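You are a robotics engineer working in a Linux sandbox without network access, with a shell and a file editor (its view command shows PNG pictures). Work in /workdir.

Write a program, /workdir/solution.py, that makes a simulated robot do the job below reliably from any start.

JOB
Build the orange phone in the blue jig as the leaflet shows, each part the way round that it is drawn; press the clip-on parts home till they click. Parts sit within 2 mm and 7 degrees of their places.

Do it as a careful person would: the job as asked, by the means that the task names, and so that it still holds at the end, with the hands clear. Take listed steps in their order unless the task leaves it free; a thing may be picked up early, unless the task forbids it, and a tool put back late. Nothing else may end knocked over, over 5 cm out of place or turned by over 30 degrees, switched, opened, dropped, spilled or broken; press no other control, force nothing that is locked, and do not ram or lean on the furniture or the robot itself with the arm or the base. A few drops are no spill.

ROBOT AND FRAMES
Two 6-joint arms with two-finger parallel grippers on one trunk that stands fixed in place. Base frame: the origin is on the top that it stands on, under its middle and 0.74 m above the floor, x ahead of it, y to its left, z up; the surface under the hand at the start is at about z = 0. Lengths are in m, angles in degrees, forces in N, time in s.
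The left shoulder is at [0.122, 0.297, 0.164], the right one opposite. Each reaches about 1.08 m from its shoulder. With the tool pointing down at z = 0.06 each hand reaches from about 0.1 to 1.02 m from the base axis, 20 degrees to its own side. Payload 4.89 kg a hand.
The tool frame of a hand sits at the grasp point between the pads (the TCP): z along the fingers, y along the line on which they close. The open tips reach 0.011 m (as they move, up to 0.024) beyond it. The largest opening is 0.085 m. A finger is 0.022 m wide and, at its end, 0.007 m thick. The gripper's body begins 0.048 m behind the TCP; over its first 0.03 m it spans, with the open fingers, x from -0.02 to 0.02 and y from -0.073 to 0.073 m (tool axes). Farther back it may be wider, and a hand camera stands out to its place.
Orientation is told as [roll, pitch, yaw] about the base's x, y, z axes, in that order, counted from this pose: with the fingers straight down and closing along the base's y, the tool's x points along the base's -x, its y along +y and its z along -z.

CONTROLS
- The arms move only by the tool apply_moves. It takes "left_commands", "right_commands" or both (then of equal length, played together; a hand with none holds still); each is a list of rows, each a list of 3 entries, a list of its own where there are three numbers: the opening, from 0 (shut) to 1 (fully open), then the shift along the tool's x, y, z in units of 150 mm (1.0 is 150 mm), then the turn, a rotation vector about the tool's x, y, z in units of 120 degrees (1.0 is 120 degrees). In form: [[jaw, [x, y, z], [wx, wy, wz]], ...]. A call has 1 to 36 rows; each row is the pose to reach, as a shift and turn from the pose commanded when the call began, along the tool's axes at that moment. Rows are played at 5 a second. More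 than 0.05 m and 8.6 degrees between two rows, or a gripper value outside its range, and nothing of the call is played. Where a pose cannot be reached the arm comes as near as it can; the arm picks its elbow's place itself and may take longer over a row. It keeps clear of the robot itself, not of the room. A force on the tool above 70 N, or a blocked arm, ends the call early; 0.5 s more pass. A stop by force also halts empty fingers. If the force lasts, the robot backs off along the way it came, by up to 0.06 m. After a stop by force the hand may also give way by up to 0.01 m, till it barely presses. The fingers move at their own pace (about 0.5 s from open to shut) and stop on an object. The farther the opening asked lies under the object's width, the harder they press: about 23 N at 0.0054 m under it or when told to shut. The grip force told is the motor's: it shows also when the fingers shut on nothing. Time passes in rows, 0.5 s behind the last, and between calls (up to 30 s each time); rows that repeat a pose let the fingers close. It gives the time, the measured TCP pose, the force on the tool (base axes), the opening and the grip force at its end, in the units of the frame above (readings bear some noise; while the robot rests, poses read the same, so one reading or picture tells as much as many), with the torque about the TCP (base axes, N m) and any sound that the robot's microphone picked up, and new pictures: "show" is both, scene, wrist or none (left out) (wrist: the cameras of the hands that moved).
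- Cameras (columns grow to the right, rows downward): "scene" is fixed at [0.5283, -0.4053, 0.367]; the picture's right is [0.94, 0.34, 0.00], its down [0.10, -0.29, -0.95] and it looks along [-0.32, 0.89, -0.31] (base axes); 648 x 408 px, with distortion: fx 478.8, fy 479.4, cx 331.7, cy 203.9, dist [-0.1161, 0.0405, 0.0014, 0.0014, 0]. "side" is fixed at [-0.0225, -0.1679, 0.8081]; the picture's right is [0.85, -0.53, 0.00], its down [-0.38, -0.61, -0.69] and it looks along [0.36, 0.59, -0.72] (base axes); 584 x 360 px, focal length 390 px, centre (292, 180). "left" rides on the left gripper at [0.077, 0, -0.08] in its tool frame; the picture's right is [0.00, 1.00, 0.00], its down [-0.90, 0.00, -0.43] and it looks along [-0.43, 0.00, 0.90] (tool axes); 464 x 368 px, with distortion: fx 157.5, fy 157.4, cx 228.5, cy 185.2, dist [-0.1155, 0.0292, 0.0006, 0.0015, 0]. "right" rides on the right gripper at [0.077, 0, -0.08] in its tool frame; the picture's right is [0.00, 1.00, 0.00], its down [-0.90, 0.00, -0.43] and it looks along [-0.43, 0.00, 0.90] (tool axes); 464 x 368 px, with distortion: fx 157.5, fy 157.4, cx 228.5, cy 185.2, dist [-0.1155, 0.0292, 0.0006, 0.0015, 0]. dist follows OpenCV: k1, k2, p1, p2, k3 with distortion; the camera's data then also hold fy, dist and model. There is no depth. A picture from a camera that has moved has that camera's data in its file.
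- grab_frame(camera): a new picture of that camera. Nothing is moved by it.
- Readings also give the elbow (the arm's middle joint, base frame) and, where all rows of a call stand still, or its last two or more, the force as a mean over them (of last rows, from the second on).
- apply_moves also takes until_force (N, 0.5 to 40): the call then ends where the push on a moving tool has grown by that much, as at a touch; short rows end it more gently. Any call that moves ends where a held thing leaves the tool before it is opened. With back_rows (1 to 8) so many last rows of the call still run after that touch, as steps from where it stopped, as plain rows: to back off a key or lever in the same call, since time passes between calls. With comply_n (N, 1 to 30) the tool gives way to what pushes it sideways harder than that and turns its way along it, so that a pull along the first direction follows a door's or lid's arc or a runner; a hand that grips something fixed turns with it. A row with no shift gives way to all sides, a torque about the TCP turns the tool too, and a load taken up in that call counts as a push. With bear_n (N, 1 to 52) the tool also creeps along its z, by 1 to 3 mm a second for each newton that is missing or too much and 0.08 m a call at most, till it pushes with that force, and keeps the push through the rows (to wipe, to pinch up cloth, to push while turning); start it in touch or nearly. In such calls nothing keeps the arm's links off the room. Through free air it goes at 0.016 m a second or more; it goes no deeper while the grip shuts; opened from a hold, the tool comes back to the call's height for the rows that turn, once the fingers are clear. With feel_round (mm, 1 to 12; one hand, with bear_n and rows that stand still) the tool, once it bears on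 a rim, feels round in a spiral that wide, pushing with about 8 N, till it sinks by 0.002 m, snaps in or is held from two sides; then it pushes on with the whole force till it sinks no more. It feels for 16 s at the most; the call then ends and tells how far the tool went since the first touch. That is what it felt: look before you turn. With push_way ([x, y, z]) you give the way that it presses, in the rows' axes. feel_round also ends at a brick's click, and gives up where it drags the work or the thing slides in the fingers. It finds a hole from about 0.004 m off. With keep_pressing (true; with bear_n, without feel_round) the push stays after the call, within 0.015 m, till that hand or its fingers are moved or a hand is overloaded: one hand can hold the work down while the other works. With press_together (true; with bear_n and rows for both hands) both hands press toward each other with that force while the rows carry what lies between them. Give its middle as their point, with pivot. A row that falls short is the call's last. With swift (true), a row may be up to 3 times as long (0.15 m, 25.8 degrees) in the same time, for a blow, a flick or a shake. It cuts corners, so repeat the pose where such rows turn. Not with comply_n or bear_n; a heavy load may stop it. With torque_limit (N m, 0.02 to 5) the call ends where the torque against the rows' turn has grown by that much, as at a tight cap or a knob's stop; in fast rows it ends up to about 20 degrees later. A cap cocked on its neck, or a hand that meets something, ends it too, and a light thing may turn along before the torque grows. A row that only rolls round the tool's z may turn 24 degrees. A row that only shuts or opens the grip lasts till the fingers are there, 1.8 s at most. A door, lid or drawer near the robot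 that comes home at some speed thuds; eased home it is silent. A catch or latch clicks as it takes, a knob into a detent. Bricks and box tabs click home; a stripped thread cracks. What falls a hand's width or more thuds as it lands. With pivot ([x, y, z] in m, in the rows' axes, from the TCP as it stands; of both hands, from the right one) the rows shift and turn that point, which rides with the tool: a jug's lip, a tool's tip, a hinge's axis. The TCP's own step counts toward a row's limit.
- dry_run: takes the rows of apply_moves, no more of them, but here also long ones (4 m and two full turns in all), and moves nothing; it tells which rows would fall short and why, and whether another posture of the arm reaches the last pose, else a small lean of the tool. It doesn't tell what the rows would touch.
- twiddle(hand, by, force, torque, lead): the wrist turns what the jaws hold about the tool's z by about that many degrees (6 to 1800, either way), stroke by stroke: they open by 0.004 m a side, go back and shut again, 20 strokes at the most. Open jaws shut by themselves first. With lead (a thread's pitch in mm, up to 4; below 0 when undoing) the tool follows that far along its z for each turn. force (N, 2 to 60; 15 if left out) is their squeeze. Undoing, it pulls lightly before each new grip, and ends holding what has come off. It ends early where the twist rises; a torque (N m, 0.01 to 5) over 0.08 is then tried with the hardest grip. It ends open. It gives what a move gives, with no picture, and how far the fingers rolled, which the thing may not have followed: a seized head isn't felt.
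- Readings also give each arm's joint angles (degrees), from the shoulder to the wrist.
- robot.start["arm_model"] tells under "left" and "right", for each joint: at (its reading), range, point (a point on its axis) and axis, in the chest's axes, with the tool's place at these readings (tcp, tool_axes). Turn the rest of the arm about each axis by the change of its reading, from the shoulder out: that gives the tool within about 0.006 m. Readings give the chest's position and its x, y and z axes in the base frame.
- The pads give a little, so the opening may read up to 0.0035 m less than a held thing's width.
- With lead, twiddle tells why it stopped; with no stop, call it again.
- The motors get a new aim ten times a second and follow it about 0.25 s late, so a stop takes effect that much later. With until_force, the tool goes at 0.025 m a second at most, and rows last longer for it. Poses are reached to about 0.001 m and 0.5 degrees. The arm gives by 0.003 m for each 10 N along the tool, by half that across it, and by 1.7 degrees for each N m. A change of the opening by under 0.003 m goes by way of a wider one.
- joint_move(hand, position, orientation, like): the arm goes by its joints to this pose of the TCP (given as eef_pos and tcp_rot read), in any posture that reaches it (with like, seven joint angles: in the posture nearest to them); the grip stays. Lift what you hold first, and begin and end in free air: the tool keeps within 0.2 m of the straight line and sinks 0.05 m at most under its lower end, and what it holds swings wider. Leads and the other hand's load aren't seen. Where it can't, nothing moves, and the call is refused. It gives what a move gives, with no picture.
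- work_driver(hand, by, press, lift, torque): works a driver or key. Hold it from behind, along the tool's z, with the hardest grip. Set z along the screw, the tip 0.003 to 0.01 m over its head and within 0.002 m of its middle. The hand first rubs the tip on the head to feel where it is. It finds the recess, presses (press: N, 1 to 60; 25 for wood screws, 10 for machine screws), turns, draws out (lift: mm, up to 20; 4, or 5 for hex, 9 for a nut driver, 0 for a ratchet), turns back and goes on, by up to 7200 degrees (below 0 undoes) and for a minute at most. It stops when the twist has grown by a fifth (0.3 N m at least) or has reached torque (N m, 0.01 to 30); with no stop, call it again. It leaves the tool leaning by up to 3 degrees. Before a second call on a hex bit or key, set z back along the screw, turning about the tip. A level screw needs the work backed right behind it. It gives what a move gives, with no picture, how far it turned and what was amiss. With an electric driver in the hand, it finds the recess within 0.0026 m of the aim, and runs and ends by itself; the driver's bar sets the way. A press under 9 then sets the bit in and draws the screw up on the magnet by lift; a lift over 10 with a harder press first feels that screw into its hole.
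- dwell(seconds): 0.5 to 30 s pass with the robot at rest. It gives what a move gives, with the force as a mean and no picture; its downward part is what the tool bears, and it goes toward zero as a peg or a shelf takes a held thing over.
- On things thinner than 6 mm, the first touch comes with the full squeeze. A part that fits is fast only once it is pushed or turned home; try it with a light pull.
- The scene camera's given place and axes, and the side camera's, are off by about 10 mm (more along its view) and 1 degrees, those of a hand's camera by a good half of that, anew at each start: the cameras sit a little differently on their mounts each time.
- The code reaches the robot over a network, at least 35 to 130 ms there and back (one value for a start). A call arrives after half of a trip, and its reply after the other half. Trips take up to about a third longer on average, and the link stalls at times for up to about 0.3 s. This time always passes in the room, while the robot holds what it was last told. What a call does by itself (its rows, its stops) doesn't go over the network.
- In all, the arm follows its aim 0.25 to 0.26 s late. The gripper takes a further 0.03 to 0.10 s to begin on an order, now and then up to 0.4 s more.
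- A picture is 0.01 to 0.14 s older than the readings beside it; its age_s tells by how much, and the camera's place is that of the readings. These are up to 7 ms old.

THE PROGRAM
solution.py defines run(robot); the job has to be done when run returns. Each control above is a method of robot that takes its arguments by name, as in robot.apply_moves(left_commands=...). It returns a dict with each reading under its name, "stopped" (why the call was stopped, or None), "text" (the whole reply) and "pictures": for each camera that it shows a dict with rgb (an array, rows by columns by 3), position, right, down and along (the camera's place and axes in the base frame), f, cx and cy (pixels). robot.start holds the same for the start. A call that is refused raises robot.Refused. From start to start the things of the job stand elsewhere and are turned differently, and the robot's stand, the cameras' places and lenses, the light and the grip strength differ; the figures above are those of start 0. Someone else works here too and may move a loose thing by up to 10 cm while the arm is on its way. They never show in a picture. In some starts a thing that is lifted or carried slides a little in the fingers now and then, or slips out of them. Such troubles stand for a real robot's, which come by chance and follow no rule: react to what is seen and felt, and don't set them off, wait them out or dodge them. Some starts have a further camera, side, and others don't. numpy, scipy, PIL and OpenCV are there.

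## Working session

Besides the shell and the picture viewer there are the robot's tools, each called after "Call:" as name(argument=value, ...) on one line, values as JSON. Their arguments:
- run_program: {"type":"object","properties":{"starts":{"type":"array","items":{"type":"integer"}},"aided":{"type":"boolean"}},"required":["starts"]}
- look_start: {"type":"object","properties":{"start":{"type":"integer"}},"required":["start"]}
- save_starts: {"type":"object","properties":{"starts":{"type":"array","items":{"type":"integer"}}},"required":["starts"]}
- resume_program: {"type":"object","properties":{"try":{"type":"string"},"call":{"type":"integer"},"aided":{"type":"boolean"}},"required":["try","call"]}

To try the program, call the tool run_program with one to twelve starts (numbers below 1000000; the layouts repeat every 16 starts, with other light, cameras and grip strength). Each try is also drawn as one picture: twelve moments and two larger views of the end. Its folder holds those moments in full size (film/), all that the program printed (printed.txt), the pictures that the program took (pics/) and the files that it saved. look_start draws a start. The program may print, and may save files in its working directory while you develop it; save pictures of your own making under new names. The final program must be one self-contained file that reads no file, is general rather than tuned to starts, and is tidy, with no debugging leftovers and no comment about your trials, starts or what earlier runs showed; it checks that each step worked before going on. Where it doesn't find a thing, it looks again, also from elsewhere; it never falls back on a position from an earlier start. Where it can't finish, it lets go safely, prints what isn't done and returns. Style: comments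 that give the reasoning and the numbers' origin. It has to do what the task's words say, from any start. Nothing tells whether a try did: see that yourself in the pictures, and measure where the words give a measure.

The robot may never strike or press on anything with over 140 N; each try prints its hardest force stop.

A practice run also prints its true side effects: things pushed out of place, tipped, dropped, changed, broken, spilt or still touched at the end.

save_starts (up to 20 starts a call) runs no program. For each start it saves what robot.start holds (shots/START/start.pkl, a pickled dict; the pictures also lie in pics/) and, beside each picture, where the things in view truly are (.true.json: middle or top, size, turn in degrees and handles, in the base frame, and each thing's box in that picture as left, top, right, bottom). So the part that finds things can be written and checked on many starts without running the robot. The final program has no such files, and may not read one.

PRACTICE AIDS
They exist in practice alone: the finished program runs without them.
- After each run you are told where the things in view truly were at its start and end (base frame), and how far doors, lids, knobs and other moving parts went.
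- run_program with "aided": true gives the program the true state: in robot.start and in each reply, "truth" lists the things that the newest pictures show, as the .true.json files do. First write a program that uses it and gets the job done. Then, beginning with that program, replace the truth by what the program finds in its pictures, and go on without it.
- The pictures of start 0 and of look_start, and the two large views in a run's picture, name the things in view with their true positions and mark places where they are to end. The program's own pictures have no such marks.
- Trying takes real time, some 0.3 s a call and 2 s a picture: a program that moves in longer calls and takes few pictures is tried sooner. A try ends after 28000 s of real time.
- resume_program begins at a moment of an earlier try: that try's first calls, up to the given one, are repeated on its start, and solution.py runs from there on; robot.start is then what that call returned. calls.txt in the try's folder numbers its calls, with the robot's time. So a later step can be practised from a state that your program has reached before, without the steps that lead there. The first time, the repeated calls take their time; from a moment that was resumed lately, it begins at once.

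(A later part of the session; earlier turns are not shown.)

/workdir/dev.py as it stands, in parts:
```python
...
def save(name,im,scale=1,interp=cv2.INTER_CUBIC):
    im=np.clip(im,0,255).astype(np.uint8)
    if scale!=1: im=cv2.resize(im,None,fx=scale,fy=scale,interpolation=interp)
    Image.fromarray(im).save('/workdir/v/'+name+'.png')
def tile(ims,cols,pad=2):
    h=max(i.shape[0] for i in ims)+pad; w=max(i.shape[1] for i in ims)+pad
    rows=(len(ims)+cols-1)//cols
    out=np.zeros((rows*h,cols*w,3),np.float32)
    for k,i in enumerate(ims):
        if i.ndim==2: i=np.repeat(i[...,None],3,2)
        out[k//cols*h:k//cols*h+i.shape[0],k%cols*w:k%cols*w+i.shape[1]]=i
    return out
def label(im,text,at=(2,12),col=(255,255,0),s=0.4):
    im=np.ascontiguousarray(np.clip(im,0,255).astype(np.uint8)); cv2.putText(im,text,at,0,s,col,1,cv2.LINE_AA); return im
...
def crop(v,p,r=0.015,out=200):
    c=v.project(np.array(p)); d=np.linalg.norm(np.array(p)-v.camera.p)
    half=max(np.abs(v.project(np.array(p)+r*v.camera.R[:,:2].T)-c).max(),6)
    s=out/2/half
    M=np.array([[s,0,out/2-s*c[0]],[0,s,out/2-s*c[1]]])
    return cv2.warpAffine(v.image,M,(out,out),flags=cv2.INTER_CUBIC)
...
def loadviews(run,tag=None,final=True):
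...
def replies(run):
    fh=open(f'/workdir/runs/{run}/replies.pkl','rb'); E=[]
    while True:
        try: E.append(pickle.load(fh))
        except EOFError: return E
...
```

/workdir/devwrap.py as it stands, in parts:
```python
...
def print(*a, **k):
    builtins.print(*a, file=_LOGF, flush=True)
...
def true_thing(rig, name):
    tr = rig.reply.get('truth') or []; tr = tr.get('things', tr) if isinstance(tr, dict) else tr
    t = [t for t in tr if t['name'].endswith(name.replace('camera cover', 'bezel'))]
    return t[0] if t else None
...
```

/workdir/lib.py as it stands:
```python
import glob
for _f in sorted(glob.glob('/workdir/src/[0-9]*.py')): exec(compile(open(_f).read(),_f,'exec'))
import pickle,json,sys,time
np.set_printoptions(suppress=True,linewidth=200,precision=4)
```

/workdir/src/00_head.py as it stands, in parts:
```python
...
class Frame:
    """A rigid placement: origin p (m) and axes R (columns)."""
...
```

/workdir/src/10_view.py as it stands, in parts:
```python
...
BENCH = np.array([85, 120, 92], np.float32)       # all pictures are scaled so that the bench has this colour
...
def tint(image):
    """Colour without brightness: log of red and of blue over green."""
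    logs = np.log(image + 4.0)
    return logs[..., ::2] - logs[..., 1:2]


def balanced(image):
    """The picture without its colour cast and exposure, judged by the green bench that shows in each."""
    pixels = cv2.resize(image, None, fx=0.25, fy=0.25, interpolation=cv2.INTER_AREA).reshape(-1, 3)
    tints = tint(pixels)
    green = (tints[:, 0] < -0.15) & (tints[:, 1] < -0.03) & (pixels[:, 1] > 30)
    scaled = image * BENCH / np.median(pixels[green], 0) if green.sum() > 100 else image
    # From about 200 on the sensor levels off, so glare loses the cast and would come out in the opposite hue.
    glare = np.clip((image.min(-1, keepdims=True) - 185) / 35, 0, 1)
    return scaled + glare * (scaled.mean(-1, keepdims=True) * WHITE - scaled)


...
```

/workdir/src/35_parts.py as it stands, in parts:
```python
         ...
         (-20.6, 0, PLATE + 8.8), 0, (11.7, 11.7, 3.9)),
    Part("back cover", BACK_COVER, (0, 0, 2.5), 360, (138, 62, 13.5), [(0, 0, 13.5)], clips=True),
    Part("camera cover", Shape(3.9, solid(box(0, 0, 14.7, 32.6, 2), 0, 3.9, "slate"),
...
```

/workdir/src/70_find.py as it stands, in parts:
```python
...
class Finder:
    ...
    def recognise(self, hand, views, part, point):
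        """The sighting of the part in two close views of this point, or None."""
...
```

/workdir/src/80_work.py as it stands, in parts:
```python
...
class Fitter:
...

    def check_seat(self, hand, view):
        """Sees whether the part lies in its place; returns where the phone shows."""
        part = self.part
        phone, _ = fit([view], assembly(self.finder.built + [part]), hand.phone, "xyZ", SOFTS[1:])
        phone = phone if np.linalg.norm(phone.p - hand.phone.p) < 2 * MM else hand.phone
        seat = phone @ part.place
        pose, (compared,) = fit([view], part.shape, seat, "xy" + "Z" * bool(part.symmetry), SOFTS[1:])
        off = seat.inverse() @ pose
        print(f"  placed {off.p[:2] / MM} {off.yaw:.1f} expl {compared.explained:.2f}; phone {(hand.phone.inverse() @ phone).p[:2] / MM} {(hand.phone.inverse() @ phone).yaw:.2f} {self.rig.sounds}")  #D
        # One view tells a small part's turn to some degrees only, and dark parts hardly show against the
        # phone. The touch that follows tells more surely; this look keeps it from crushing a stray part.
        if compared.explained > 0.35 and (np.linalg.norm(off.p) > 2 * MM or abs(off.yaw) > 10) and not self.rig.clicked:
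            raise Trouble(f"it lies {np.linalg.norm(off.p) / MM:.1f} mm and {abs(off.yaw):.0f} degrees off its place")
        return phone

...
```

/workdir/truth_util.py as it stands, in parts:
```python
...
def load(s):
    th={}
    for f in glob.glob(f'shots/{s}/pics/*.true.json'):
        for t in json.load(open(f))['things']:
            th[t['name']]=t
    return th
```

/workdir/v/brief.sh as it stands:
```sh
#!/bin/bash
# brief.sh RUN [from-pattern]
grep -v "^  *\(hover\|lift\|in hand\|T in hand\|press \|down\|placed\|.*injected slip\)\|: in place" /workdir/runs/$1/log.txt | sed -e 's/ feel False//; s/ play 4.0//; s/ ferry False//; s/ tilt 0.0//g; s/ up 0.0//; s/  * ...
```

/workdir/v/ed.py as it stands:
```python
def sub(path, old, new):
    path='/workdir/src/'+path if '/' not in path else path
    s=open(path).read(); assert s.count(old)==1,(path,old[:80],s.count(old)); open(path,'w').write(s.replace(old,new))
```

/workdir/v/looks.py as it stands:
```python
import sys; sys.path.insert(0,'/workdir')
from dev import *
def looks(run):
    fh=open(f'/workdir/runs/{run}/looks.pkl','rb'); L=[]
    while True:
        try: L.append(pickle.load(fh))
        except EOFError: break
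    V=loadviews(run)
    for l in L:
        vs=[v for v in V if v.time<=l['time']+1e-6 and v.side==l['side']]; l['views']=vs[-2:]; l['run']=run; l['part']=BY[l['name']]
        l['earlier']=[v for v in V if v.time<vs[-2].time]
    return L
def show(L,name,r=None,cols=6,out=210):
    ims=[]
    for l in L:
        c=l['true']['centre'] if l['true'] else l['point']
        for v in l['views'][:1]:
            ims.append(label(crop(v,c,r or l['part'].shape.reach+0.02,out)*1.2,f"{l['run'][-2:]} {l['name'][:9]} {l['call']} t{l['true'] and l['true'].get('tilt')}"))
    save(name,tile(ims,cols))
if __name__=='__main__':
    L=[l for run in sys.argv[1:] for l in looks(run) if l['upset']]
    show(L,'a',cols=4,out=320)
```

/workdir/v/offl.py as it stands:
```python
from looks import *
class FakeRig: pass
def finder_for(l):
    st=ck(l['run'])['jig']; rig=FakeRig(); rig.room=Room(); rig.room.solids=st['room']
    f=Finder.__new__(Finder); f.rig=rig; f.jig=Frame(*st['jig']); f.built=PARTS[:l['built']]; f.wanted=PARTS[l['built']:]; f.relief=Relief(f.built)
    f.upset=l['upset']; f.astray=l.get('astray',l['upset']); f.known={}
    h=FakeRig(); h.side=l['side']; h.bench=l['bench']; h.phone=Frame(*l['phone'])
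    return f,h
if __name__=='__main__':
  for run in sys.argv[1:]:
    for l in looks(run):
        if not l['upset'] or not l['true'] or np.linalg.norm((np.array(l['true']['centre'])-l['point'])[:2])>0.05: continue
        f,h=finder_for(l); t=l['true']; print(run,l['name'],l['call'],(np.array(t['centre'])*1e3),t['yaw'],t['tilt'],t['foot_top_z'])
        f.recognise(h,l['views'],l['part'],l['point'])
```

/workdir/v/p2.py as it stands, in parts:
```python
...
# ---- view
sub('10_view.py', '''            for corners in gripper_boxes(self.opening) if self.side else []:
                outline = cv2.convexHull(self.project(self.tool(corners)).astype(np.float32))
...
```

```bash
cd /workdir && sed -n '/== back cover/,$p' runs/039_start70/log.txt | grep -v "hover\|lift" | cut -c1-170 | sed -n '10,75p'; cd v; cat > t11.py <<'EOF'
from offl import *
run='039_start70'
V=[v for v in loadviews(run) if v.tag=='camera cover' and ('check_seat' in v.by or v.by[3]=='attempt')]
st=ck(run)['back cover']['hands']['left']; ph=Frame(*st['phone']); c=ph([-0.04,0.00825,0.02])
ims=[label(crop(v,c,0.03,260)*1.2,f"{v.time:.0f}") for v in V]
save('a',tile(ims,4))
for n,tag,kw,r in replies(run):
    pass
print([t for t in (r.get('truth') or [])][:0])
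EOF
python3 t11.py
```

```text
  left seen [0: [281.8  17.6  32.4] 89 tilt 0.0 0.84 0.87] [1: [281.8  17.6  32.4] 89 tilt 0.0 0.83 0.87]
  grip s0 c90 l0>0 feel False play 4.0 tips 0.3 up 0.0 short 1.9 cost -3.0 ferry False left: w 0.1 f 16.5 [-0.03  0.15  0.16]
  in hand [-0.26  0.    0.  ] expl 0.82 w 0.1 f 16.7
  in hand [-0.42  0.    0.  ] expl 0.43 w 0.1 f 15.8
  down [ 0.07 -0.14  1.17] [ 0.14 -0.06  1.12] []
  placed [-0.48  0.54] -1.6 expl 0.46; phone [0.48 0.19] 0.02 []
  press 4N: 0.01 []
  press 10N: -0.39 []
  press 17N: -0.49 []
  press 28N: -0.79 []
  camera cover: it does not click
  change 0.36 median 0.06 at [287.  75.  23.]
  left seen [0: [289.3  73.3  32.4] 90 tilt 0.0 0.45 0.64] [1: [289.3  73.3  32.4] 90 tilt 0.0 0.44 0.64]
  grip s0 c90 l0>0 feel False play 4.0 tips 1.1 up 0.0 short 1.1 cost 2.2 ferry True left: w -1.1 f 10.2 [-0.02  0.05  1.38]
   >> 1002 stopped in row 4 (left hand): the held thing left the tool; the commanded pose is now the measured one
  camera cover: it is lost on the way up
  the fingers stand 27.5 mm apart instead of 32.6
  change 0.37 median 0.07 at [287.  75.  23.]
  left seen [0: [289.1  72.9  32.4] 90 tilt 0.0 0.50 0.67] [1: [289.1  72.9  32.4] 90 tilt 0.0 0.50 0.67]
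  grip s0 c180 l0>0 feel False play 4.0 tips 1.1 up 0.0 short 1.1 cost 6.3 ferry True left: w -3.8 f 1.2 [-0.11  0.76  2.48]
  camera cover: the fingers stand 10.9 mm apart instead of 14.7
  change 0.37 median 0.08 at [287.  74.  23.]
  left seen [0: [289.1  72.5  32.4] 90 tilt 0.0 0.54 0.68] [1: [289.1  72.5  32.4] 90 tilt 0.0 0.54 0.68]
  grip s0 c0 l0>0 feel False play 4.0 tips 1.1 up 0.0 short 1.1 cost 12.3 ferry True left: w -5.0 f 0.8 [-0.41  1.41  2.02]
  camera cover: the fingers stand 9.7 mm apart instead of 14.7
  change 0.37 median 0.08 at [286.  74.  23.]
  left seen [0: [287.1  74.2  32.4] 90 tilt 0.0 0.52 0.69] [1: [287.1  74.2  32.4] 90 tilt 0.0 0.51 0.69]
  placed [-0.54 -0.37] -1.1 expl 0.48; phone [ 0.55 -0.08] 0.04 []
  press 5N: 0.19 []
  press 9N: 0.09 []
  press 17N: -0.61 []
  press 28N: -0.81 []
  camera cover: it does not click
  change 0.37 median 0.07 at [286.  74.  23.]
  left seen [0: [289.1  72.7  32.4] 90 tilt 0.0 0.47 0.64] [1: [289.1  72.6  32.4] 90 tilt 0.0 0.47 0.64]
  grip s0 c270 l0>0 feel False play 4.0 tips 1.1 up 0.0 short 1.1 cost 16.4 ferry True left: w 0.1 f 14.3 [ 0.15 -0.14 -0.04]
  in hand [-0.65 -0.    0.  ] expl 0.40 w 0.0 f 13.9
  down [-0.53 -0.21  0.29] [-0.08  0.19  1.23] []
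  left seen [0: [179.1  31.5  -0.4] 90 tilt 0.0 0.69 0.76] [1: [179.1  31.5  -0.4] 90 tilt 0.0 0.69 0.77]
  grip s0 c270 l0>0 feel False play 4.0 tips 0.6 up 0.0 short 1.6 cost -2.8 ferry False left: w 0.3 f 14.5 [ 0.11 -0.19  0.15]
  in hand [ 0.08 -0.    0.  ] expl 0.81 w 0.3 f 14.5
  in hand [ 0.07  0.   -0.  ] expl 0.46 w 0.3 f 14.8
  down [ 0.47 -0.73  1.12] [-0.17  0.17  1.05] []
  placed [ 0.91 -0.25] 0.3 expl 0.21; phone [0.42 0.01] -0.09 []
  press 5N: 0.16 []
  press 9N: -0.04 []
  press 16N: -0.54 []
  press 28N: -0.94 []
  camera cover: it does not click
  change 0.37 median 0.06 at [286.  74.  23.]
  right seen [0: [289.4  76.   32.7] 90 tilt 0.0 0.47 0.68] [1: [289.4  76.   32.7] 90 tilt 0.0 0.47 0.69]
  grip s0 c0 l0>0 feel False play 4.0 tips 1.1 up 0.0 short 1.1 cost 21.7 ferry False right: w -5.2 f 0.3 [-0.02 -0.53  1.85]
  camera cover: the fingers stand 9.5 mm apart instead of 14.7
  change 0.36 median 0.10 at [286.  75.  23.]
  right seen [0: [287.3  74.7  32.7] 90 tilt 0.0 0.55 0.67] [1: [287.3  74.7  32.7] 90 tilt 0.0 0.55 0.68]
  grip s0 c270 l0>0 feel False play 4.0 tips 1.1 up 0.0 short 1.1 cost 21.7 ferry False right: w -0.5 f 11.5 [ 0.02 -0.29  2.19]
   >> 1170 stopped in row 4 (right hand): the held thing left the tool; the commanded pose is now the measured one
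  camera cover: it is lost on the way up
  the fingers stand 27.6 mm apart instead of 32.6
  change 0.36 median 0.07 at [287.  75.  23.]
  right seen [0: [289.9  75.8  32.7] 90 tilt 0.0 0.45 0.66] [1: [289.9  75.8  32.7] 90 tilt 0.0 0.45 0.66]
  placed [0.67 0.06] 0.8 expl 0.37; phone [ 0.2  -0.19] -0.08 []
  press 5N: 0.13 []
  press 9N: -0.07 []
  press 17N: -0.57 []
  press 28N: -0.87 []
[]
```

View /workdir/v/a.png

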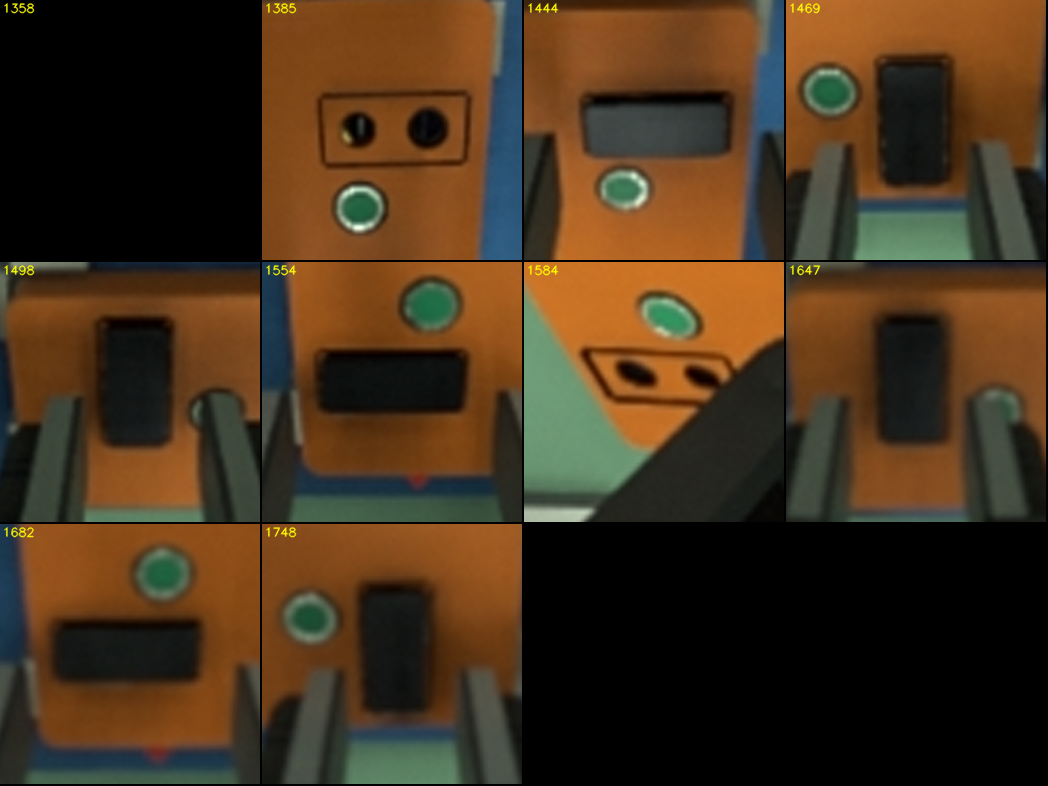

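```bash
cd /workdir && v/brief.sh 039_start76 | sed -n '/== battery/,$p' | cut -c1-150 | head -70
```

```text
== battery: call 647 t 949 cpu 50
 T lies [404. 170. 13.] yaw -88 tilt 0 z [0.012, 0.014]  jig [-235. 73.] call 654
 right seen [0: [403.6 170.3 11.6] 91 0.67 0.73]
 grip s0 c180 l0>0 tips -1.6 short 4.9 cost -1.1 right: w 0.6
 INJECT link strip at [392. 131. 53.] call 667
 the fingers stand 64.4 mm apart instead of 69.5
 T lies [396. 140. 7.] yaw -91 tilt 1 z [0.004, 0.009]  jig [-205. 66.] call 675
 right seen [0: [395.4 140.9 5.6] 89 0.57 0.68]
 grip s0 c270 l0>0 feel True tips 0 up -0.5 short 1.8 cost 2.6 right: w -1.8
 link strip: the fingers stand 7.2 mm apart instead of 9
 T lies [395. 141. 7.] yaw -91 tilt 1 z [0.005, 0.009]  jig [-206. 65.] call 691
 right seen [0: [394.8 141.4 5.6] 89 0.51 0.67]
 grip s0 c90 l0>0 feel True tips 0 up -0.3 short 1.8 cost 4.7 right: w -1.9
 link strip: the fingers stand 7.1 mm apart instead of 9
 T lies [394. 141. 7.] yaw -91 tilt 1 z [0.004, 0.009]  jig [-206. 64.] call 706
 right seen [0: [394.3 141.3 5.6] 89 0.57 0.68]
 grip s0 c270 l0>0 feel True tips 0 up 6.6 short 1.8 cost 5 right: w -3.9
 link strip: the fingers stand 5.1 mm apart instead of 9
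 T lies [390. 141. 7.] yaw -92 tilt 1 z [0.004, 0.009]  jig [-206. 60.] call 720
 right seen [0: [390.4 141.6 5.6] 88 0.64 0.73]
 grip s0 c0 l0>0 feel True tips 0 up 2.9 short 3.3 cost 5.5 right: w -3.1
 link strip: the fingers stand 66.4 mm apart instead of 69.5
 T lies [391. 137. 7.] yaw -92 tilt 1 z [0.004, 0.009]  jig [-202. 61.] call 737
 left seen [0: [390.8 136.1 5.2] 87 0.48 0.65]
 grip s0 c90 l0>0 feel True tips 0 up -0.1 short 1.8 cost 6.5 left: w -2.1
 link strip: the fingers stand 6.9 mm apart instead of 9
 T lies [391. 137. 7.] yaw -91 tilt 1 z [0.005, 0.009]  jig [-202. 61.] call 750
 left seen [0: [390.4 136.1 5.2] 88 0.55 0.70]
 grip s0 c270 l0>0 feel True tips 0 up 6.4 short 1.8 cost 7 left: w -5.2
 link strip: the fingers stand 3.8 mm apart instead of 9
 T lies [385. 137. 7.] yaw -92 tilt 1 z [0.005, 0.009]  jig [-202. 55.] call 765
 left seen [0: [385.6 135.9 5.2] 88 0.52 0.67]
 grip s0 c0 l0>0 feel True tips 0 up 3.8 short 3.3 cost 7.3 left: w -3.3
 link strip: the fingers stand 66.2 mm apart instead of 69.5
 T lies [386. 133. 7.] yaw -92 tilt 1 z [0.005, 0.009]  jig [-198. 56.] call 778
 left seen [0: [385.6 131.6 5.2] 87 0.55 0.66]
 grip s0 c180 l0>0 feel True tips 0 up 3.4 short 3.3 cost 7.4 left: w -3.5
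 link strip: the fingers stand 66 mm apart instead of 69.5
 T lies [386. 130. 7.] yaw -93 tilt 1 z [0.005, 0.009]  jig [-195. 56.] call 795
 right seen [0: [385.7 130.2 5.6] 86 0.59 0.72]
 grip s0 c90 l0>0 feel True tips 0 up 6.7 short 1.8 cost 9 right: w -5.9
 link strip: the fingers stand 3.1 mm apart instead of 9
 T lies [380. 131. 7.] yaw -94 tilt 1 z [0.005, 0.009]  jig [-196. 50.] call 806
 right seen [0: [380.5 131.4 5.6] 86 0.57 0.70]
 T lies [380. 131. 7.] yaw -94 tilt 1 z [0.005, 0.009]  jig [-196. 50.] call 811
 left seen [0: [380.6 129.8 5.2] 86 0.53 0.67]
 grip s0 c270 l0>0 feel True tips 0 up -0.1 short 1.8 cost 8.5 left: w -1.9
 link strip: the fingers stand 7.1 mm apart instead of 9
 T lies [381. 131. 7.] yaw -96 tilt 1 z [0.005, 0.009]  jig [-196. 51.] call 827
 right seen [0: [380.9 131.7 5.6] 84 0.52 0.67]
 grip s0 c180 l0>0 feel True tips 0 up 3.2 short 3.3 cost 9.5 right: w -3.4
 link strip: the fingers stand 66.1 mm apart instead of 69.5
== link strip: call 841 t 1263 cpu 72
Not done: link strip, large bracket, small bracket, fingerprint reader, back cover, camera cover
```

```bash
cd /workdir && v/brief.sh 039_start79 | sed -n '/== square shield/,$p' | cut -c1-150 | head -60
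```

```text
== square shield: call 724 t 1187 cpu 70
 T lies [182. -82. 2.] yaw 146 tilt 0 z [0, 0.004]  jig [ 17. -148.] call 730
 left seen [0: [180.4 -82. -0.8] 147 0.85 0.87] [1: [180.4 -82. -0.8] 147 0.70 0.62]
 grip s0 c0 l0>0 tips 0.6 short 1.2 cost -2.6 left: w -0
 INJECT card reader at [262. -60. 64.] call 745
 the fingers stand 8.3 mm apart instead of 13.8
 change 0.39 median 0.04 at [269. -63. 23.]
 T lies [267. -60. 2.] yaw 73 tilt 0 z [0, 0.004]  jig [ -5. -63.] call 755
 left seen [0: [265.9 -60.7 -0.8] 73 0.76 0.76] [1: [260.3 -80.4 12. ] 165 0.70 0.78]
 card reader: the left hand stays 12 mm short: stopped in row 2 (left hand): the force on the tool changed by as much as was asked; the commanded pose
 change 0.39 median 0.04 at [270. -63. 23.]
 T lies [267. -60. 2.] yaw 73 tilt 0 z [0, 0.004]  jig [ -5. -63.] call 766
 left seen [0: [265.7 -60.6 -0.8] 73 0.77 0.72] [1: [258. -81.1 5. ] 163 0.62 0.67]
 card reader: the left hand stays 13 mm short: stopped in row 1 (left hand): the force on the tool changed by as much as was asked; the commanded pose
 change 0.39 median 0.04 at [269. -63. 23.]
 T lies [267. -60. 2.] yaw 73 tilt 0 z [0, 0.004]  jig [ -5. -63.] call 777
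 left seen [0: [265.7 -60.8 -0.8] 74 0.74 0.70] [1: [257.8 -81.6 5. ] 165 0.61 0.64]
 T lies [267. -60. 2.] yaw 73 tilt 0 z [0, 0.004]  jig [ -5. -63.] call 782
 right seen [0: [267.5 -60. -0.3] 73 0.84 0.75]
 card reader: the right hand stays 12 mm short: stopped in row 1 (right hand): the force on the tool changed by as much as was asked; the commanded po
 change 0.38 median 0.03 at [271. -63. 23.]
 T lies [267. -60. 2.] yaw 73 tilt 0 z [0, 0.004]  jig [ -5. -63.] call 794
 left seen [0: [265.7 -60.9 -0.8] 74 0.78 0.74] [1: [257.6 -82.4 5. ] 165 0.60 0.64]
 T lies [267. -60. 2.] yaw 73 tilt 0 z [0, 0.004]  jig [ -5. -63.] call 799
 right seen [0: [267.4 -60.1 -0.3] 74 0.84 0.71] [1: [259.8 -80.5 12.5] 165 0.51 0.63]
 card reader: the right hand stays 13 mm short: stopped in row 2 (right hand): the force on the tool changed by as much as was asked; the commanded po
 change 0.39 median 0.05 at [269. -62. 23.]
 T lies [267. -60. 2.] yaw 73 tilt 0 z [0, 0.004]  jig [ -5. -63.] call 812
 left seen [0: [265.7 -60.8 -0.8] 74 0.78 0.74] [1: [257.6 -82.6 5. ] 166 0.62 0.65]
 card reader: the left hand stays 13 mm short: stopped in row 2 (left hand): the force on the tool changed by as much as was asked; the commanded pose
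 change 0.39 median 0.05 at [269. -63. 23.]
 T lies [267. -60. 2.] yaw 73 tilt 0 z [0, 0.004]  jig [ -5. -63.] call 824
 left seen [0: [265.8 -60.6 -0.8] 74 0.75 0.72] [1: [257.7 -82.5 5. ] 167 0.62 0.67]
 card reader: the left hand stays 13 mm short: stopped in row 1 (left hand): the force on the tool changed by as much as was asked; the commanded pose
 change 0.39 median 0.04 at [269. -63. 23.]
 T lies [267. -60. 2.] yaw 73 tilt 0 z [0, 0.004]  jig [ -5. -63.] call 836
 left seen [0: [265.8 -60.8 -0.8] 74 0.82 0.81] [1: [257.5 -81.9 12. ] 169 0.64 0.59]
 T lies [267. -60. 2.] yaw 73 tilt 0 z [0, 0.004]  jig [ -5. -63.] call 841
 right seen [0: [267.5 -60.1 -0.3] 75 0.87 0.76] [1: [260. -81.8 8.7] 163 0.79 0.82]
 that is the large bracket 0.76 0.73
 T lies [267. -60. 2.] yaw 73 tilt 0 z [0, 0.004]  jig [ -5. -63.] call 845
 right seen [0: [267.6 -59.9 -0.3] 75 0.85 0.73] [1: [260. -81.7 8.3] 163 0.77 0.81]
 that is the large bracket 0.74 0.72
 T lies [267. -60. 2.] yaw 73 tilt 0 z [0, 0.004]  jig [ -5. -63.] call 855
 right seen
 T lies [267. -60. 2.] yaw 73 tilt 0 z [0, 0.004]  jig [ -5. -63.] call 860
 right seen [1: [382.3 408.5 5.5] 42 0.60 0.71] [2: [357.4 436. -0.3] 40 0.71 0.70]
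 that is the small bracket 0.76 0.82
 the card reader is not to be found
== card reader: call 944 t 1637 cpu 177
Not done: card reader, copper shield, battery, link strip, large bracket, small bracket, fingerprint reader, back cover, camera cover
```

```bash
cd /workdir && v/brief.sh 039_start80 | sed -n '/== card reader/,/== battery/p' | cut -c1-170 | head -70; sed -n '/== card reader/,/== copper/p' runs/039_start80/log.txt | grep -v "hover\|lift" | tail -12 | cut -c1-150
```

```text
== card reader: call 601 t 989 cpu 76
 T lies [296. 118. 15.] yaw -129 tilt 0 z [0.013, 0.017]  jig [317. -33.] call 608
 left seen [0: [295.8 118.2 12.4] 52 0.44 0.64] [1: [295.9 118.2 12.4] 52 0.43 0.63]
 grip s0 c180 l0>0 tips 0.6 short 2.3 cost -1.9 left: w 0.6
 INJECT copper shield at [293. 264. 64.] call 621
 the fingers stand 4.8 mm apart instead of 9.8
 T lies [302. 249. 2.] yaw -114 tilt 0 z [0, 0.004]  jig [186. -28.] call 629
 left seen [0: [301.7 248.9 -0.4] 66 0.79 0.87] [1: [301.7 248.9 -0.4] 66 0.77 0.87]
 copper shield: the left hand does not come to rest at [0.31 0.24 0.02]
 T lies [302. 249. 2.] yaw -114 tilt 0 z [0, 0.004]  jig [186. -28.] call 643
 left seen [0: [301.5 248.7 -0.4] 65 0.78 0.87] [1: [301.5 248.7 -0.4] 65 0.76 0.86]
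 grip s0 c90 l42>42 tips 0.6 short 3.1 cost 0.5 left: w 0.3
 >> 668 heard: pop
 >> 670 heard: pop
 T placed [-2. 2. 0.8] yaw -4 tilt 3
 copper shield: it lies 2.7 mm and 3 degrees off its place
 change 0.40 median 0.04 at [317. 475. 23.]
 T lies [316. 474. 27.] yaw -94 tilt 3 z [0.024, 0.029]  jig [-39. -15.] call 678
 left seen [0: [315.8 474.4 23.4] 87 0.76 0.83] [1: [315.8 474.3 23.4] 87 0.75 0.83]
 grip s0 c180 l0>0 tips 0.3 short 4.3 cost 11 ferry True left: w -5.9
 copper shield: the fingers stand 3.9 mm apart instead of 9.8
 change 0.39 median 0.04 at [314. 473. 23.]
 T lies [314. 472. 24.] yaw -90 tilt 0 z [0.022, 0.026]  jig [-37. -17.] call 698
 left seen [0: [313.6 472.3 23.4] 90 0.62 0.73] [1: [313.6 472.3 23.4] 90 0.62 0.74]
 T placed [ 0. 0. -2.2] yaw 0 tilt 0
 copper shield: it does not click
 change 0.39 median 0.03 at [314. 474. 23.]
 T lies [314. 472. 24.] yaw -90 tilt 0 z [0.022, 0.026]  jig [-37. -17.] call 715
 left seen [0: [312.9 472.5 23.4] 90 0.78 0.85] [1: [313. 472.4 23.4] 90 0.77 0.85]
 grip s0 c0 l0>0 tips 1.1 short 1.8 cost 0.4 left: w -7.1
 copper shield: the fingers stand 2.7 mm apart instead of 9.8
 change 0.39 median 0.03 at [314. 474. 23.]
 T lies [314. 473. 24.] yaw -90 tilt 0 z [0.022, 0.026]  jig [-38. -17.] call 736
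 left seen [0: [313.5 472.8 23.4] 90 0.69 0.79] [1: [313.5 472.8 23.4] 90 0.69 0.79]
 T placed [-1. 0. -2.2] yaw 0 tilt 0
 copper shield: it does not click
 change 0.39 median 0.04 at [314. 474. 23.]
 T lies [314. 473. 24.] yaw -90 tilt 0 z [0.022, 0.026]  jig [-38. -17.] call 754
 left seen [0: [313.4 472.6 23.4] 90 0.76 0.84] [1: [313.4 472.6 23.4] 90 0.75 0.84] [2: [311.1 472.6 23.4] -85 0.39 0.47]
 grip s0 c180 l0>0 tips 1.1 short 1.8 cost 4.4 left: w -9.7
 copper shield: the fingers stand 0.1 mm apart instead of 9.8
 >> 759 stopped in row 3 (left hand): the held thing left the tool; the commanded pose is now the measured one
 change 0.39 median 0.04 at [314. 473. 23.]
 T lies [314. 472. 24.] yaw -90 tilt 0 z [0.022, 0.026]  jig [-37. -17.] call 766
 left seen [0: [313.6 472.1 23.4] 91 0.75 0.83] [1: [313.6 472.1 23.4] 91 0.74 0.83]
 T placed [ 0. 0. -2.2] yaw 0 tilt 0
 copper shield: it does not click
 change 0.39 median 0.04 at [315. 473. 23.]
 T lies [314. 472. 24.] yaw -90 tilt 0 z [0.022, 0.026]  jig [-37. -17.] call 784
 left seen [0: [313.9 471.9 23.4] 90 0.67 0.77] [1: [313.9 471.9 23.4] 90 0.67 0.78]
 >> 790 heard: pop
 grip s0 c90 l42>42 tips 1.1 short 2.6 cost 1.3 left: w -7.7
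 copper shield: the fingers stand 4.1 mm apart instead of 11.8
 >> 791 stopped in row 3 (left hand): the held thing left the tool; the commanded pose is now the measured one
 change 0.39 median 0.03 at [314. 474. 23.]
 T lies [314. 472. 26.] yaw -59 tilt 0 z [0.024, 0.028]  jig [-37. -17.] call 798
 left seen [0: [313.7 472.4 23.4] 120 0.62 0.75] [1: [313.7 472.4 23.4] 120 0.62 0.75]
 copper shield: it does not show where it was seen
 change 0.39 median 0.05 at [314. 474. 23.]
 T lies [314. 472. 26.] yaw -59 tilt 0 z [0.024, 0.028]  jig [-37. -17.] call 808
 left seen [0: [313.8 472.4 23.4] 120 0.67 0.78] [1: [313.8 472.4 23.4] 120 0.66 0.78]
 grip s0 c90 l0>0 tips 0.3 short 6.3 cost 17.3 ferry True left: w -5.9
 copper shield: the fingers stand 5.9 mm apart instead of 11.8
== copper shield: call 826 t 1308 cpu 99
 T lies [323. 871. 16.] yaw -94 tilt 0 z [0.013, 0.018]  jig [-436. -9.] call 832
 left seen [0: [321.9 870.7 12.4] -94 0.85 0.88]
 grip s0 c90 l0>0 tips 0.6 short 0 cost -4.2 left: w 0.5
 T placed [ 0. 0. -1.3] yaw 0 tilt 0
== battery: call 863 t 1361 cpu 101
  copper shield: the fingers stand 4.1 mm apart instead of 11.8
   >> 791 stopped in row 3 (left hand): the held thing left the tool; the commanded pose is now the measured one
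  change 0.39 median 0.03 at [314. 474.  23.]
      T lies [314. 472.  26.] yaw -59.0 tilt 0 z [0.024, 0.028] asked [314. 474.] jig [-37. -17.] call 798
  left seen [0: [313.7 472.4  23.4] 120 tilt 0.0 0.62 0.75] [1: [313.7 472.4  23.4] 120 tilt 0.0 0.62 0.75]
  copper shield: it does not show where it was seen
  change 0.39 median 0.05 at [314. 474.  23.]
      T lies [314. 472.  26.] yaw -59.0 tilt 0 z [0.024, 0.028] asked [314. 474.] jig [-37. -17.] call 808
  left seen [0: [313.8 472.4  23.4] 120 tilt 0.0 0.67 0.78] [1: [313.8 472.4  23.4] 120 tilt 0.0 0.66 0.78]
  grip s0 c90 l0>0 feel False play 4.0 tips 0.3 up 0.0 short 6.3 cost 17.3 ferry True left: w -5.9 f 0.0 [0.12 0.17 0.03]
  copper shield: the fingers stand 5.9 mm apart instead of 11.8
== copper shield: call 826 t 1308 cpu 99
```

```bash
cd /workdir/v && cat > t11.py <<'EOF'
from offl import *
ims=[]
for run,name,k,r in (('039_start76','link strip',1,0.05),('039_start79','card reader',1,0.05)):
    l=[l for l in looks(run) if l['name']==name][k]
    ims+=[label(crop(v,l['true']['centre'],r,330)*1.2,run) for v in l['views']]
save('a',tile(ims,4))
EOF
python3 t11.py
```

```text
(no output)
```

View /workdir/v/a.png

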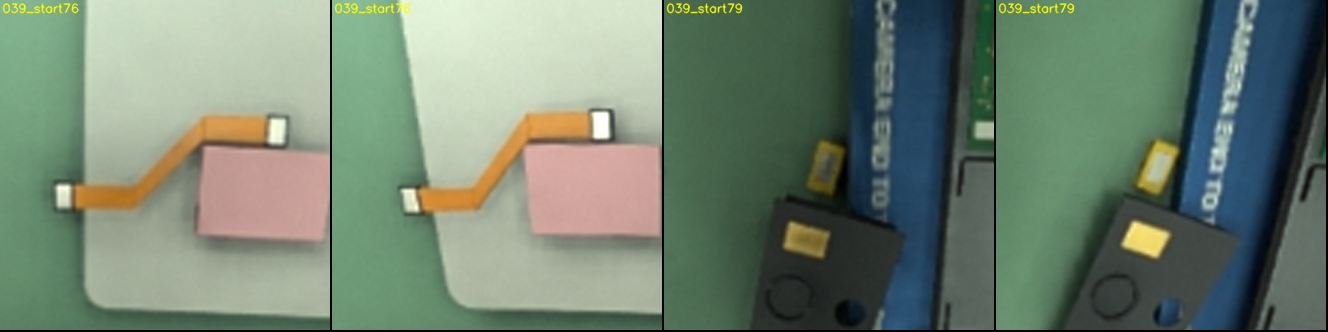

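```bash
cd /workdir/v && cat > t10.py <<'EOF'
import sys; sys.path.insert(0,'/workdir')
from dev import *
D=pickle.load(open('small.pkl','rb'))
R=[];ims=[]
for run,side,tag,op,im in D:
    im=im.astype(np.float32); t=tint(im)
    old=(t[...,0]<-0.15)&(t[...,1]<-0.03)&(im[...,1]>30)
    g=np.median(im[-8:,48:68],(0,1)); guess=tint(g)+[-0.22,-0.07]
    new=np.all(np.abs(t-guess)<0.12,-1)&(im[...,1]>30)
    if new.mean()<0.1: print(run,side,tag,op,g,new.mean()); ims.append(im*1.5); continue
    a,b=np.median(im[old],0) if old.any() else np.ones(3),np.median(im[new],0)
    R.append([*(tint(b)-guess),*(tint(b)-tint(a)),np.log(b[1]/a[1]),new.mean(),'74' in run and side=='left'])
R=np.array(R); ok=R[:,-1]==0
print(np.percentile(R[ok],[0,1,50,99,100],axis=0).round(3)); save('a',tile(ims,6),2)
EOF
python3 t10.py
```

```text
030_start45 left headphone jack 0.015 [11.375  15.375  13.1875] 0.01489880059970015
031_start53 left fingerprint reader 0.02 [12.3125 15.4375 13.6562] 0.001967766116941529
031_start57 right survey 0.0852 [15.0625 19.375  17.    ] 0.020520989505247375
031_start57 left small bracket 0.0656 [13.6875 17.75   13.875 ] 0.0
036_start65 left survey 0.0 [14.0938 18.375  16.4375] 0.019677661169415293
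039_start80 right card reader 0.0137 [11.875  14.125  11.4062] 0.008339580209895052
[[-0.106 -0.084 -0.033 -0.03  -0.135  0.133  0.   ]
 [-0.054 -0.068 -0.007 -0.006 -0.029  0.204  0.   ]
 [ 0.013 -0.007  0.     0.     0.001  0.416  0.   ]
 [ 0.098  0.056  0.01   0.006  0.03   0.637  0.   ]
 [ 0.115  0.087  0.036  0.02   0.153  0.714  0.   ]]
```

View /workdir/v/a.png

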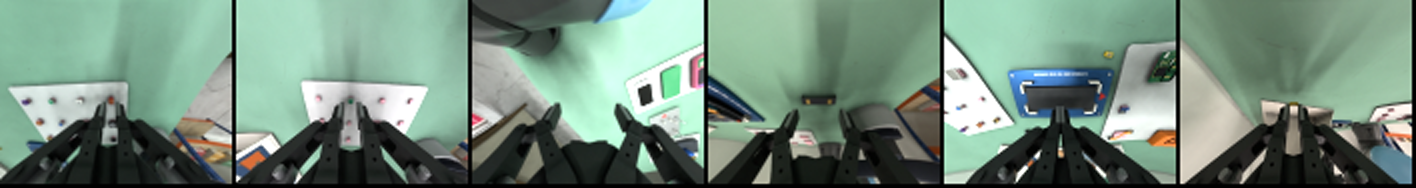

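```bash
cd /workdir/v && cat > t10.py <<'EOF'
import sys; sys.path.insert(0,'/workdir')
from dev import *
D=pickle.load(open('small.pkl','rb'))
def pick(pixels):
    red, blue = tint(pixels).T
    green = -(red + blue) * ((np.abs(red - blue) < 0.45) & (red + blue > -0.7) & (pixels[:, 1] > 30))
    return green > np.percentile(green, 92) - 0.13
for cast in ([1,1,1],[1.1,1,0.9],[0.9,1,1.1],[1.06,1,1.06],[0.94,1,0.94]):
  R=[]
  for run,side,tag,op,im in D:
    px=im.astype(np.float32).reshape(-1,3); t=tint(px)
    old=(t[...,0]<-0.15)&(t[...,1]<-0.03)&(px[...,1]>30)
    new=pick(px*np.float32(cast))
    a,b=np.median(px[old],0) if old.any() else np.ones(3),np.median(px[new],0)
    R.append([*tint(b),*(tint(b)-tint(a)),np.log(b[1]/a[1]),new.mean(),'74' in run and side=='left'])
  R=np.array(R); ok=R[:,-1]==0
  print(cast,np.percentile(R[ok][:,2:6],[0,1,99,100],axis=0).T.round(2).tolist(), np.percentile(R[~ok][:,:2],[0,100],axis=0).T.round(2).tolist())
EOF
python3 t10.py
```

```text
[1, 1, 1] [[-0.02, -0.01, 0.01, 0.04], [-0.01, -0.0, 0.01, 0.02], [-0.09, -0.02, 0.03, 0.13], [0.13, 0.2, 0.64, 0.71]] [[-0.14, -0.12], [-0.25, -0.23]]
[1.1, 1, 0.9] [[-0.02, -0.01, 0.01, 0.04], [-0.01, -0.0, 0.01, 0.03], [-0.09, -0.02, 0.03, 0.13], [0.14, 0.21, 0.64, 0.71]] [[-0.14, -0.12], [-0.25, -0.23]]
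[0.9, 1, 1.1] [[-0.02, -0.01, 0.21, 0.31], [-0.06, -0.01, 0.07, 0.14], [-1.04, -0.09, 0.07, 0.33], [0.12, 0.19, 0.99, 1.0]] [[-0.14, -0.12], [-0.25, -0.23]]
[1.06, 1, 1.06] [[-0.02, -0.01, 0.01, 0.04], [-0.01, -0.0, 0.0, 0.02], [-0.09, -0.02, 0.02, 0.13], [0.13, 0.2, 0.64, 0.71]] [[-0.14, -0.12], [-0.25, -0.23]]
[0.94, 1, 0.94] [[-0.02, -0.01, 0.01, 0.04], [-0.01, -0.0, 0.01, 0.02], [-0.08, -0.02, 0.03, 0.13], [0.13, 0.2, 0.63, 0.7]] [[-0.14, -0.12], [-0.25, -0.23]]
```

```bash
cd /workdir/v && sed -i 's/< 0.45) &/< 0.55) \&/' t10.py && python3 t10.py && cat ed.py && cat ../build.sh && cat ../lib.py | head -20
```

```text
[1, 1, 1] [[-0.02, -0.01, 0.01, 0.04], [-0.01, -0.0, 0.01, 0.02], [-0.09, -0.02, 0.03, 0.13], [0.14, 0.2, 0.64, 0.71]] [[-0.14, -0.12], [-0.25, -0.23]]
[1.1, 1, 0.9] [[-0.02, -0.01, 0.01, 0.04], [-0.01, -0.0, 0.01, 0.05], [-0.09, -0.02, 0.03, 0.13], [0.14, 0.21, 0.64, 0.71]] [[-0.14, -0.12], [-0.25, -0.23]]
[0.9, 1, 1.1] [[-0.02, -0.01, 0.01, 0.04], [-0.02, -0.0, 0.0, 0.02], [-0.08, -0.02, 0.03, 0.13], [0.13, 0.2, 0.64, 0.71]] [[-0.14, -0.12], [-0.25, -0.23]]
[1.06, 1, 1.06] [[-0.02, -0.01, 0.01, 0.04], [-0.01, -0.0, 0.01, 0.02], [-0.09, -0.02, 0.02, 0.13], [0.14, 0.21, 0.64, 0.71]] [[-0.14, -0.12], [-0.25, -0.23]]
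[0.94, 1, 0.94] [[-0.02, -0.01, 0.01, 0.04], [-0.01, -0.0, 0.01, 0.02], [-0.09, -0.02, 0.03, 0.13], [0.13, 0.2, 0.64, 0.7]] [[-0.14, -0.12], [-0.25, -0.23]]
def sub(path, old, new):
    path='/workdir/src/'+path if '/' not in path else path
    s=open(path).read(); assert s.count(old)==1,(path,old[:80],s.count(old)); open(path,'w').write(s.replace(old,new))
#!/bin/bash
# build.sh [extra files]: solution.py = src + extras;  build.sh final: src without the lines that end in #D
cd /workdir
if [ "$1" = final ]; then cat src/[0-9]*.py | grep -v '#D$' > solution.py; else cat src/[0-9]*.py "$@" > solution.py; fi
python3 -m py_compile solution.py
import glob
for _f in sorted(glob.glob('/workdir/src/[0-9]*.py')): exec(compile(open(_f).read(),_f,'exec'))
import pickle,json,sys,time
np.set_printoptions(suppress=True,linewidth=200,precision=4)
```

```bash
cd /workdir/v && python3 - <<'EOF'
from ed import sub
sub('10_view.py','''    tints = tint(pixels)
    green = (tints[:, 0] < -0.15) & (tints[:, 1] < -0.03) & (pixels[:, 1] > 30)
    scaled = image * BENCH / np.median(pixels[green], 0) if green.sum() > 100 else image
''','''    red, blue = tint(pixels).T
    # The bench fills over a tenth of any view. Whatever the cast, it is 0.3 greener than grey things,
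    # and paler than the green parts.
    green = -(red + blue) * ((np.abs(red - blue) < 0.55) & (red + blue > -0.7) & (pixels[:, 1] > 30))
    scaled = image * BENCH / np.median(pixels[green > np.percentile(green, 92) - 0.13], 0)
''')
EOF
cat > t11.py <<'EOF'
from offl import *
ims=[]
for run,name,ks in (('039_start80','copper shield',(0,1,4)),('039_start81','copper shield',(0,1,2)),('039_start70','camera cover',(0,1,6))):
    L=[l for l in looks(run) if l['name']==name]
    for k in ks:
        if k<len(L):
            l=L[k]; c=l['true']['centre'] if l['true'] else l['point']
            ims+=[label(crop(v,c,l['part'].shape.reach+0.004,190)*1.2,f"{run[-2:]} {l['call']}") for v in l['views']]
save('a',tile(ims,6))
l=[l for l in looks('039_start74') if l['name']=='earpiece'][0]; f,h=finder_for(l); f.recognise(h,l['views'],l['part'],l['point'])
EOF
python3 t11.py
```

```text
  left seen [0: [ 184.6 -257.9   12.3] 77 tilt 0.0 0.90 0.75]
```

View /workdir/v/a.png

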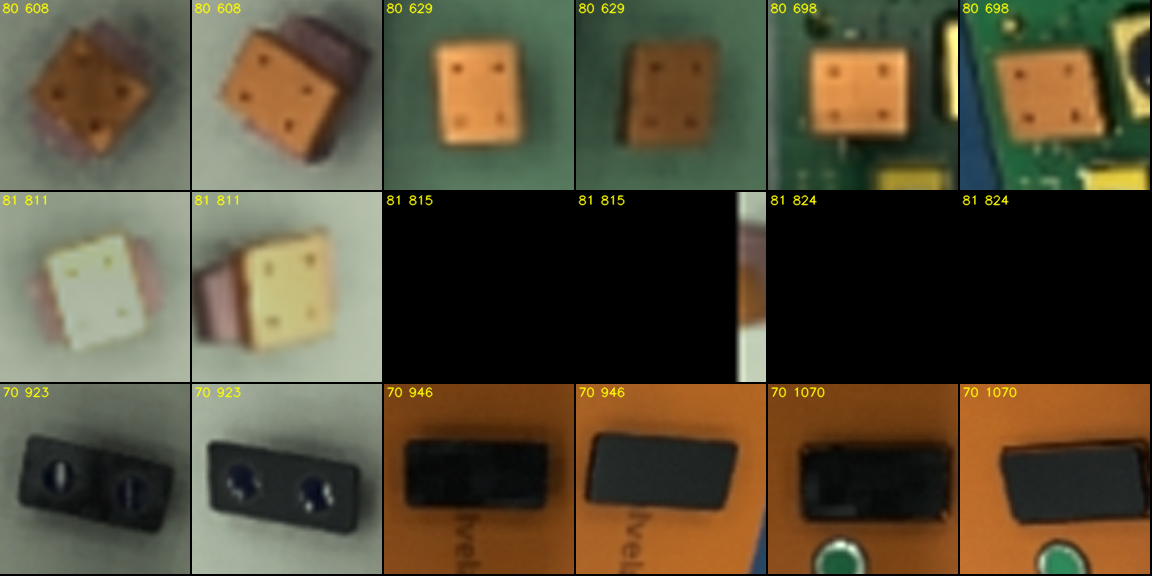

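```bash
cd /workdir/v && cat > t12.py <<'EOF'
import sys; sys.path.insert(0,'/workdir')
from dev import *
R=replies('039_start80'); print([k for k in R[667][3] if not k.startswith(('left_','right_'))])
last={}
for n,tag,kw,r in R:
    if 655<=n<=826:
        tr=r.get('truth') or []; tr=tr.get('things',tr) if isinstance(tr,dict) else tr
        ch=[]
        for t in tr:
            s=(tuple(t['centre']),t['yaw'],t.get('tilt'))
            if t['name'] in last and last[t['name']]!=s: ch.append(f"{t['name'][-12:]} {(np.array(t['centre'])*1e3)} {t['yaw']} {t.get('tilt')}")
            last[t['name']]=s
        if ch and len(ch)<5: print(n,ch)
EOF
python3 t12.py | cut -c1-220 | head -30; ls ../runs/039_start80; grep -n -i "snap\|pop" ../runs/039_start80/calls.txt | head; sed -n '668,672p' ../runs/039_start80/calls.txt | cut -c1-250;  sed -n '/== card reader/,/== copper/p' ../runs/039_start80/log.txt | grep -n "snap\|pop" | cut -c1-150
```

```text
['stopped', 'time_s', "left joints allow a turn about the tool's z of", 'chest position', 'chest axes', 'heard', 'truth']
657 ['opper shield [316. 472.  31.] -90.0 0']
658 ['opper shield [315. 472.  30.] -90.0 0']
661 ['opper shield [315. 473.  30.] -90.0 0']
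662 ['opper shield [315. 472.  30.] -90.0 0']
664 ['opper shield [314. 472.  30.] -90.0 0']
665 ['opper shield [314. 472.  31.] -90.0 0']
666 ['opper shield [315. 473.  31.] -90.0 0']
669 ['n main board [331. 465.  23.] -90.0 0', 'wide camera [331. 476.  25.] -87.0 1', 'opper shield [315. 472.  24.] -90.0 0']
684 ['n main board [332. 466.  24.] -93.0 4', 'main camera [349. 475.  28.] -93.0 4', 'wide camera [332. 476.  29.] -81.0 3']
687 ['n main board [331. 465.  24.] -93.0 5', 'wide camera [332. 475.  29.] -80.0 4', 'opper shield [316. 473.  26.] -93.0 5', 'card reader [322. 457.  25.] 87.0 4']
689 ['wide camera [332. 475.  29.] -80.0 3']
690 ['wide camera [332. 475.  29.] -81.0 3']
704 ['main camera [346. 475.  25.] -90.0 0', 'quare shield [336. 457.  24.] -90.0 0', 'card reader [320. 456.  24.] 90.0 0']
705 ['main camera [347. 475.  25.] -90.0 0', 'quare shield [337. 457.  24.] -90.0 0', 'card reader [321. 456.  24.] 90.0 0']
706 ['wide camera [330. 475.  26.] -86.0 0']
707 ['n main board [330. 465.  22.] -90.0 0']
744 ['wide camera [330. 475.  26.] -87.0 0']
745 ['e port board [328. 381.  23.] -90.0 0']
746 ['n main board [330. 465.  22.] -90.0 0', 'e port board [327. 381.  23.] -90.0 0', 'opper shield [314. 473.  24.] -90.0 1']
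747 ['n main board [330. 465.  23.] -90.0 0', 'e port board [328. 381.  23.] -90.0 0', 'wide camera [330. 475.  27.] -87.0 0', 'opper shield [314. 473.  24.] -90.0 0']
758 ['main camera [347. 475.  25.] -90.0 0', 'opper shield [314. 472.  24.] -90.0 0', 'card reader [321. 456.  24.] 90.0 0']
773 ['n main board [331. 465.  23.] -90.0 0', 'wide camera [331. 475.  27.] -87.0 0', 'opper shield [315. 472.  24.] -90.0 0']
774 ['wide camera [331. 475.  26.] -87.0 0']
776 ['n main board [331. 465.  22.] -90.0 0', 'opper shield [315. 472.  24.] -90.0 1']
777 ['n main board [330. 465.  23.] -90.0 0', 'wide camera [330. 475.  27.] -87.0 0', 'opper shield [314. 472.  24.] -90.0 0']
787 ['wide camera [330. 476.  27.] -87.0 3']
788 ['main camera [347. 476.  25.] -90.0 0', 'opper shield [314. 473.  24.] -90.0 0', 'card reader [321. 457.  24.] 90.0 0']
789 ['wide camera [330. 476.  27.] -93.0 4']
790 ['n main board [331. 465.  23.] -90.0 0', 'wide camera [331. 476.  27.] -94.0 0', 'opper shield [315. 473.  25.] -87.0 4', 'card reader [321. 457.  24.] 89.0 0']
calls.txt
ck.pkl
film
film.png
log.txt
looks.pkl
pics
printed.txt
replies.pkl
solution.py
views.pkl
668 1076.2 s apply_moves
669 1077.2 s apply_moves
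670 1078.5 s apply_moves
671 1080.7 s apply_moves
672 1081.5 s apply_moves
26:   >> 668 heard: pop
27:  down [0.13 0.18 0.72] [-0.23  0.07  2.26] ['snap', 'pop']
28:   >> 670 heard: pop
29:  placed [-1.72  2.1 ] -2.9 expl 0.92; phone [-0.16 -0.08] -0.06 ['snap', 'pop', 'snap', 'pop']
85:   >> 790 heard: pop
```

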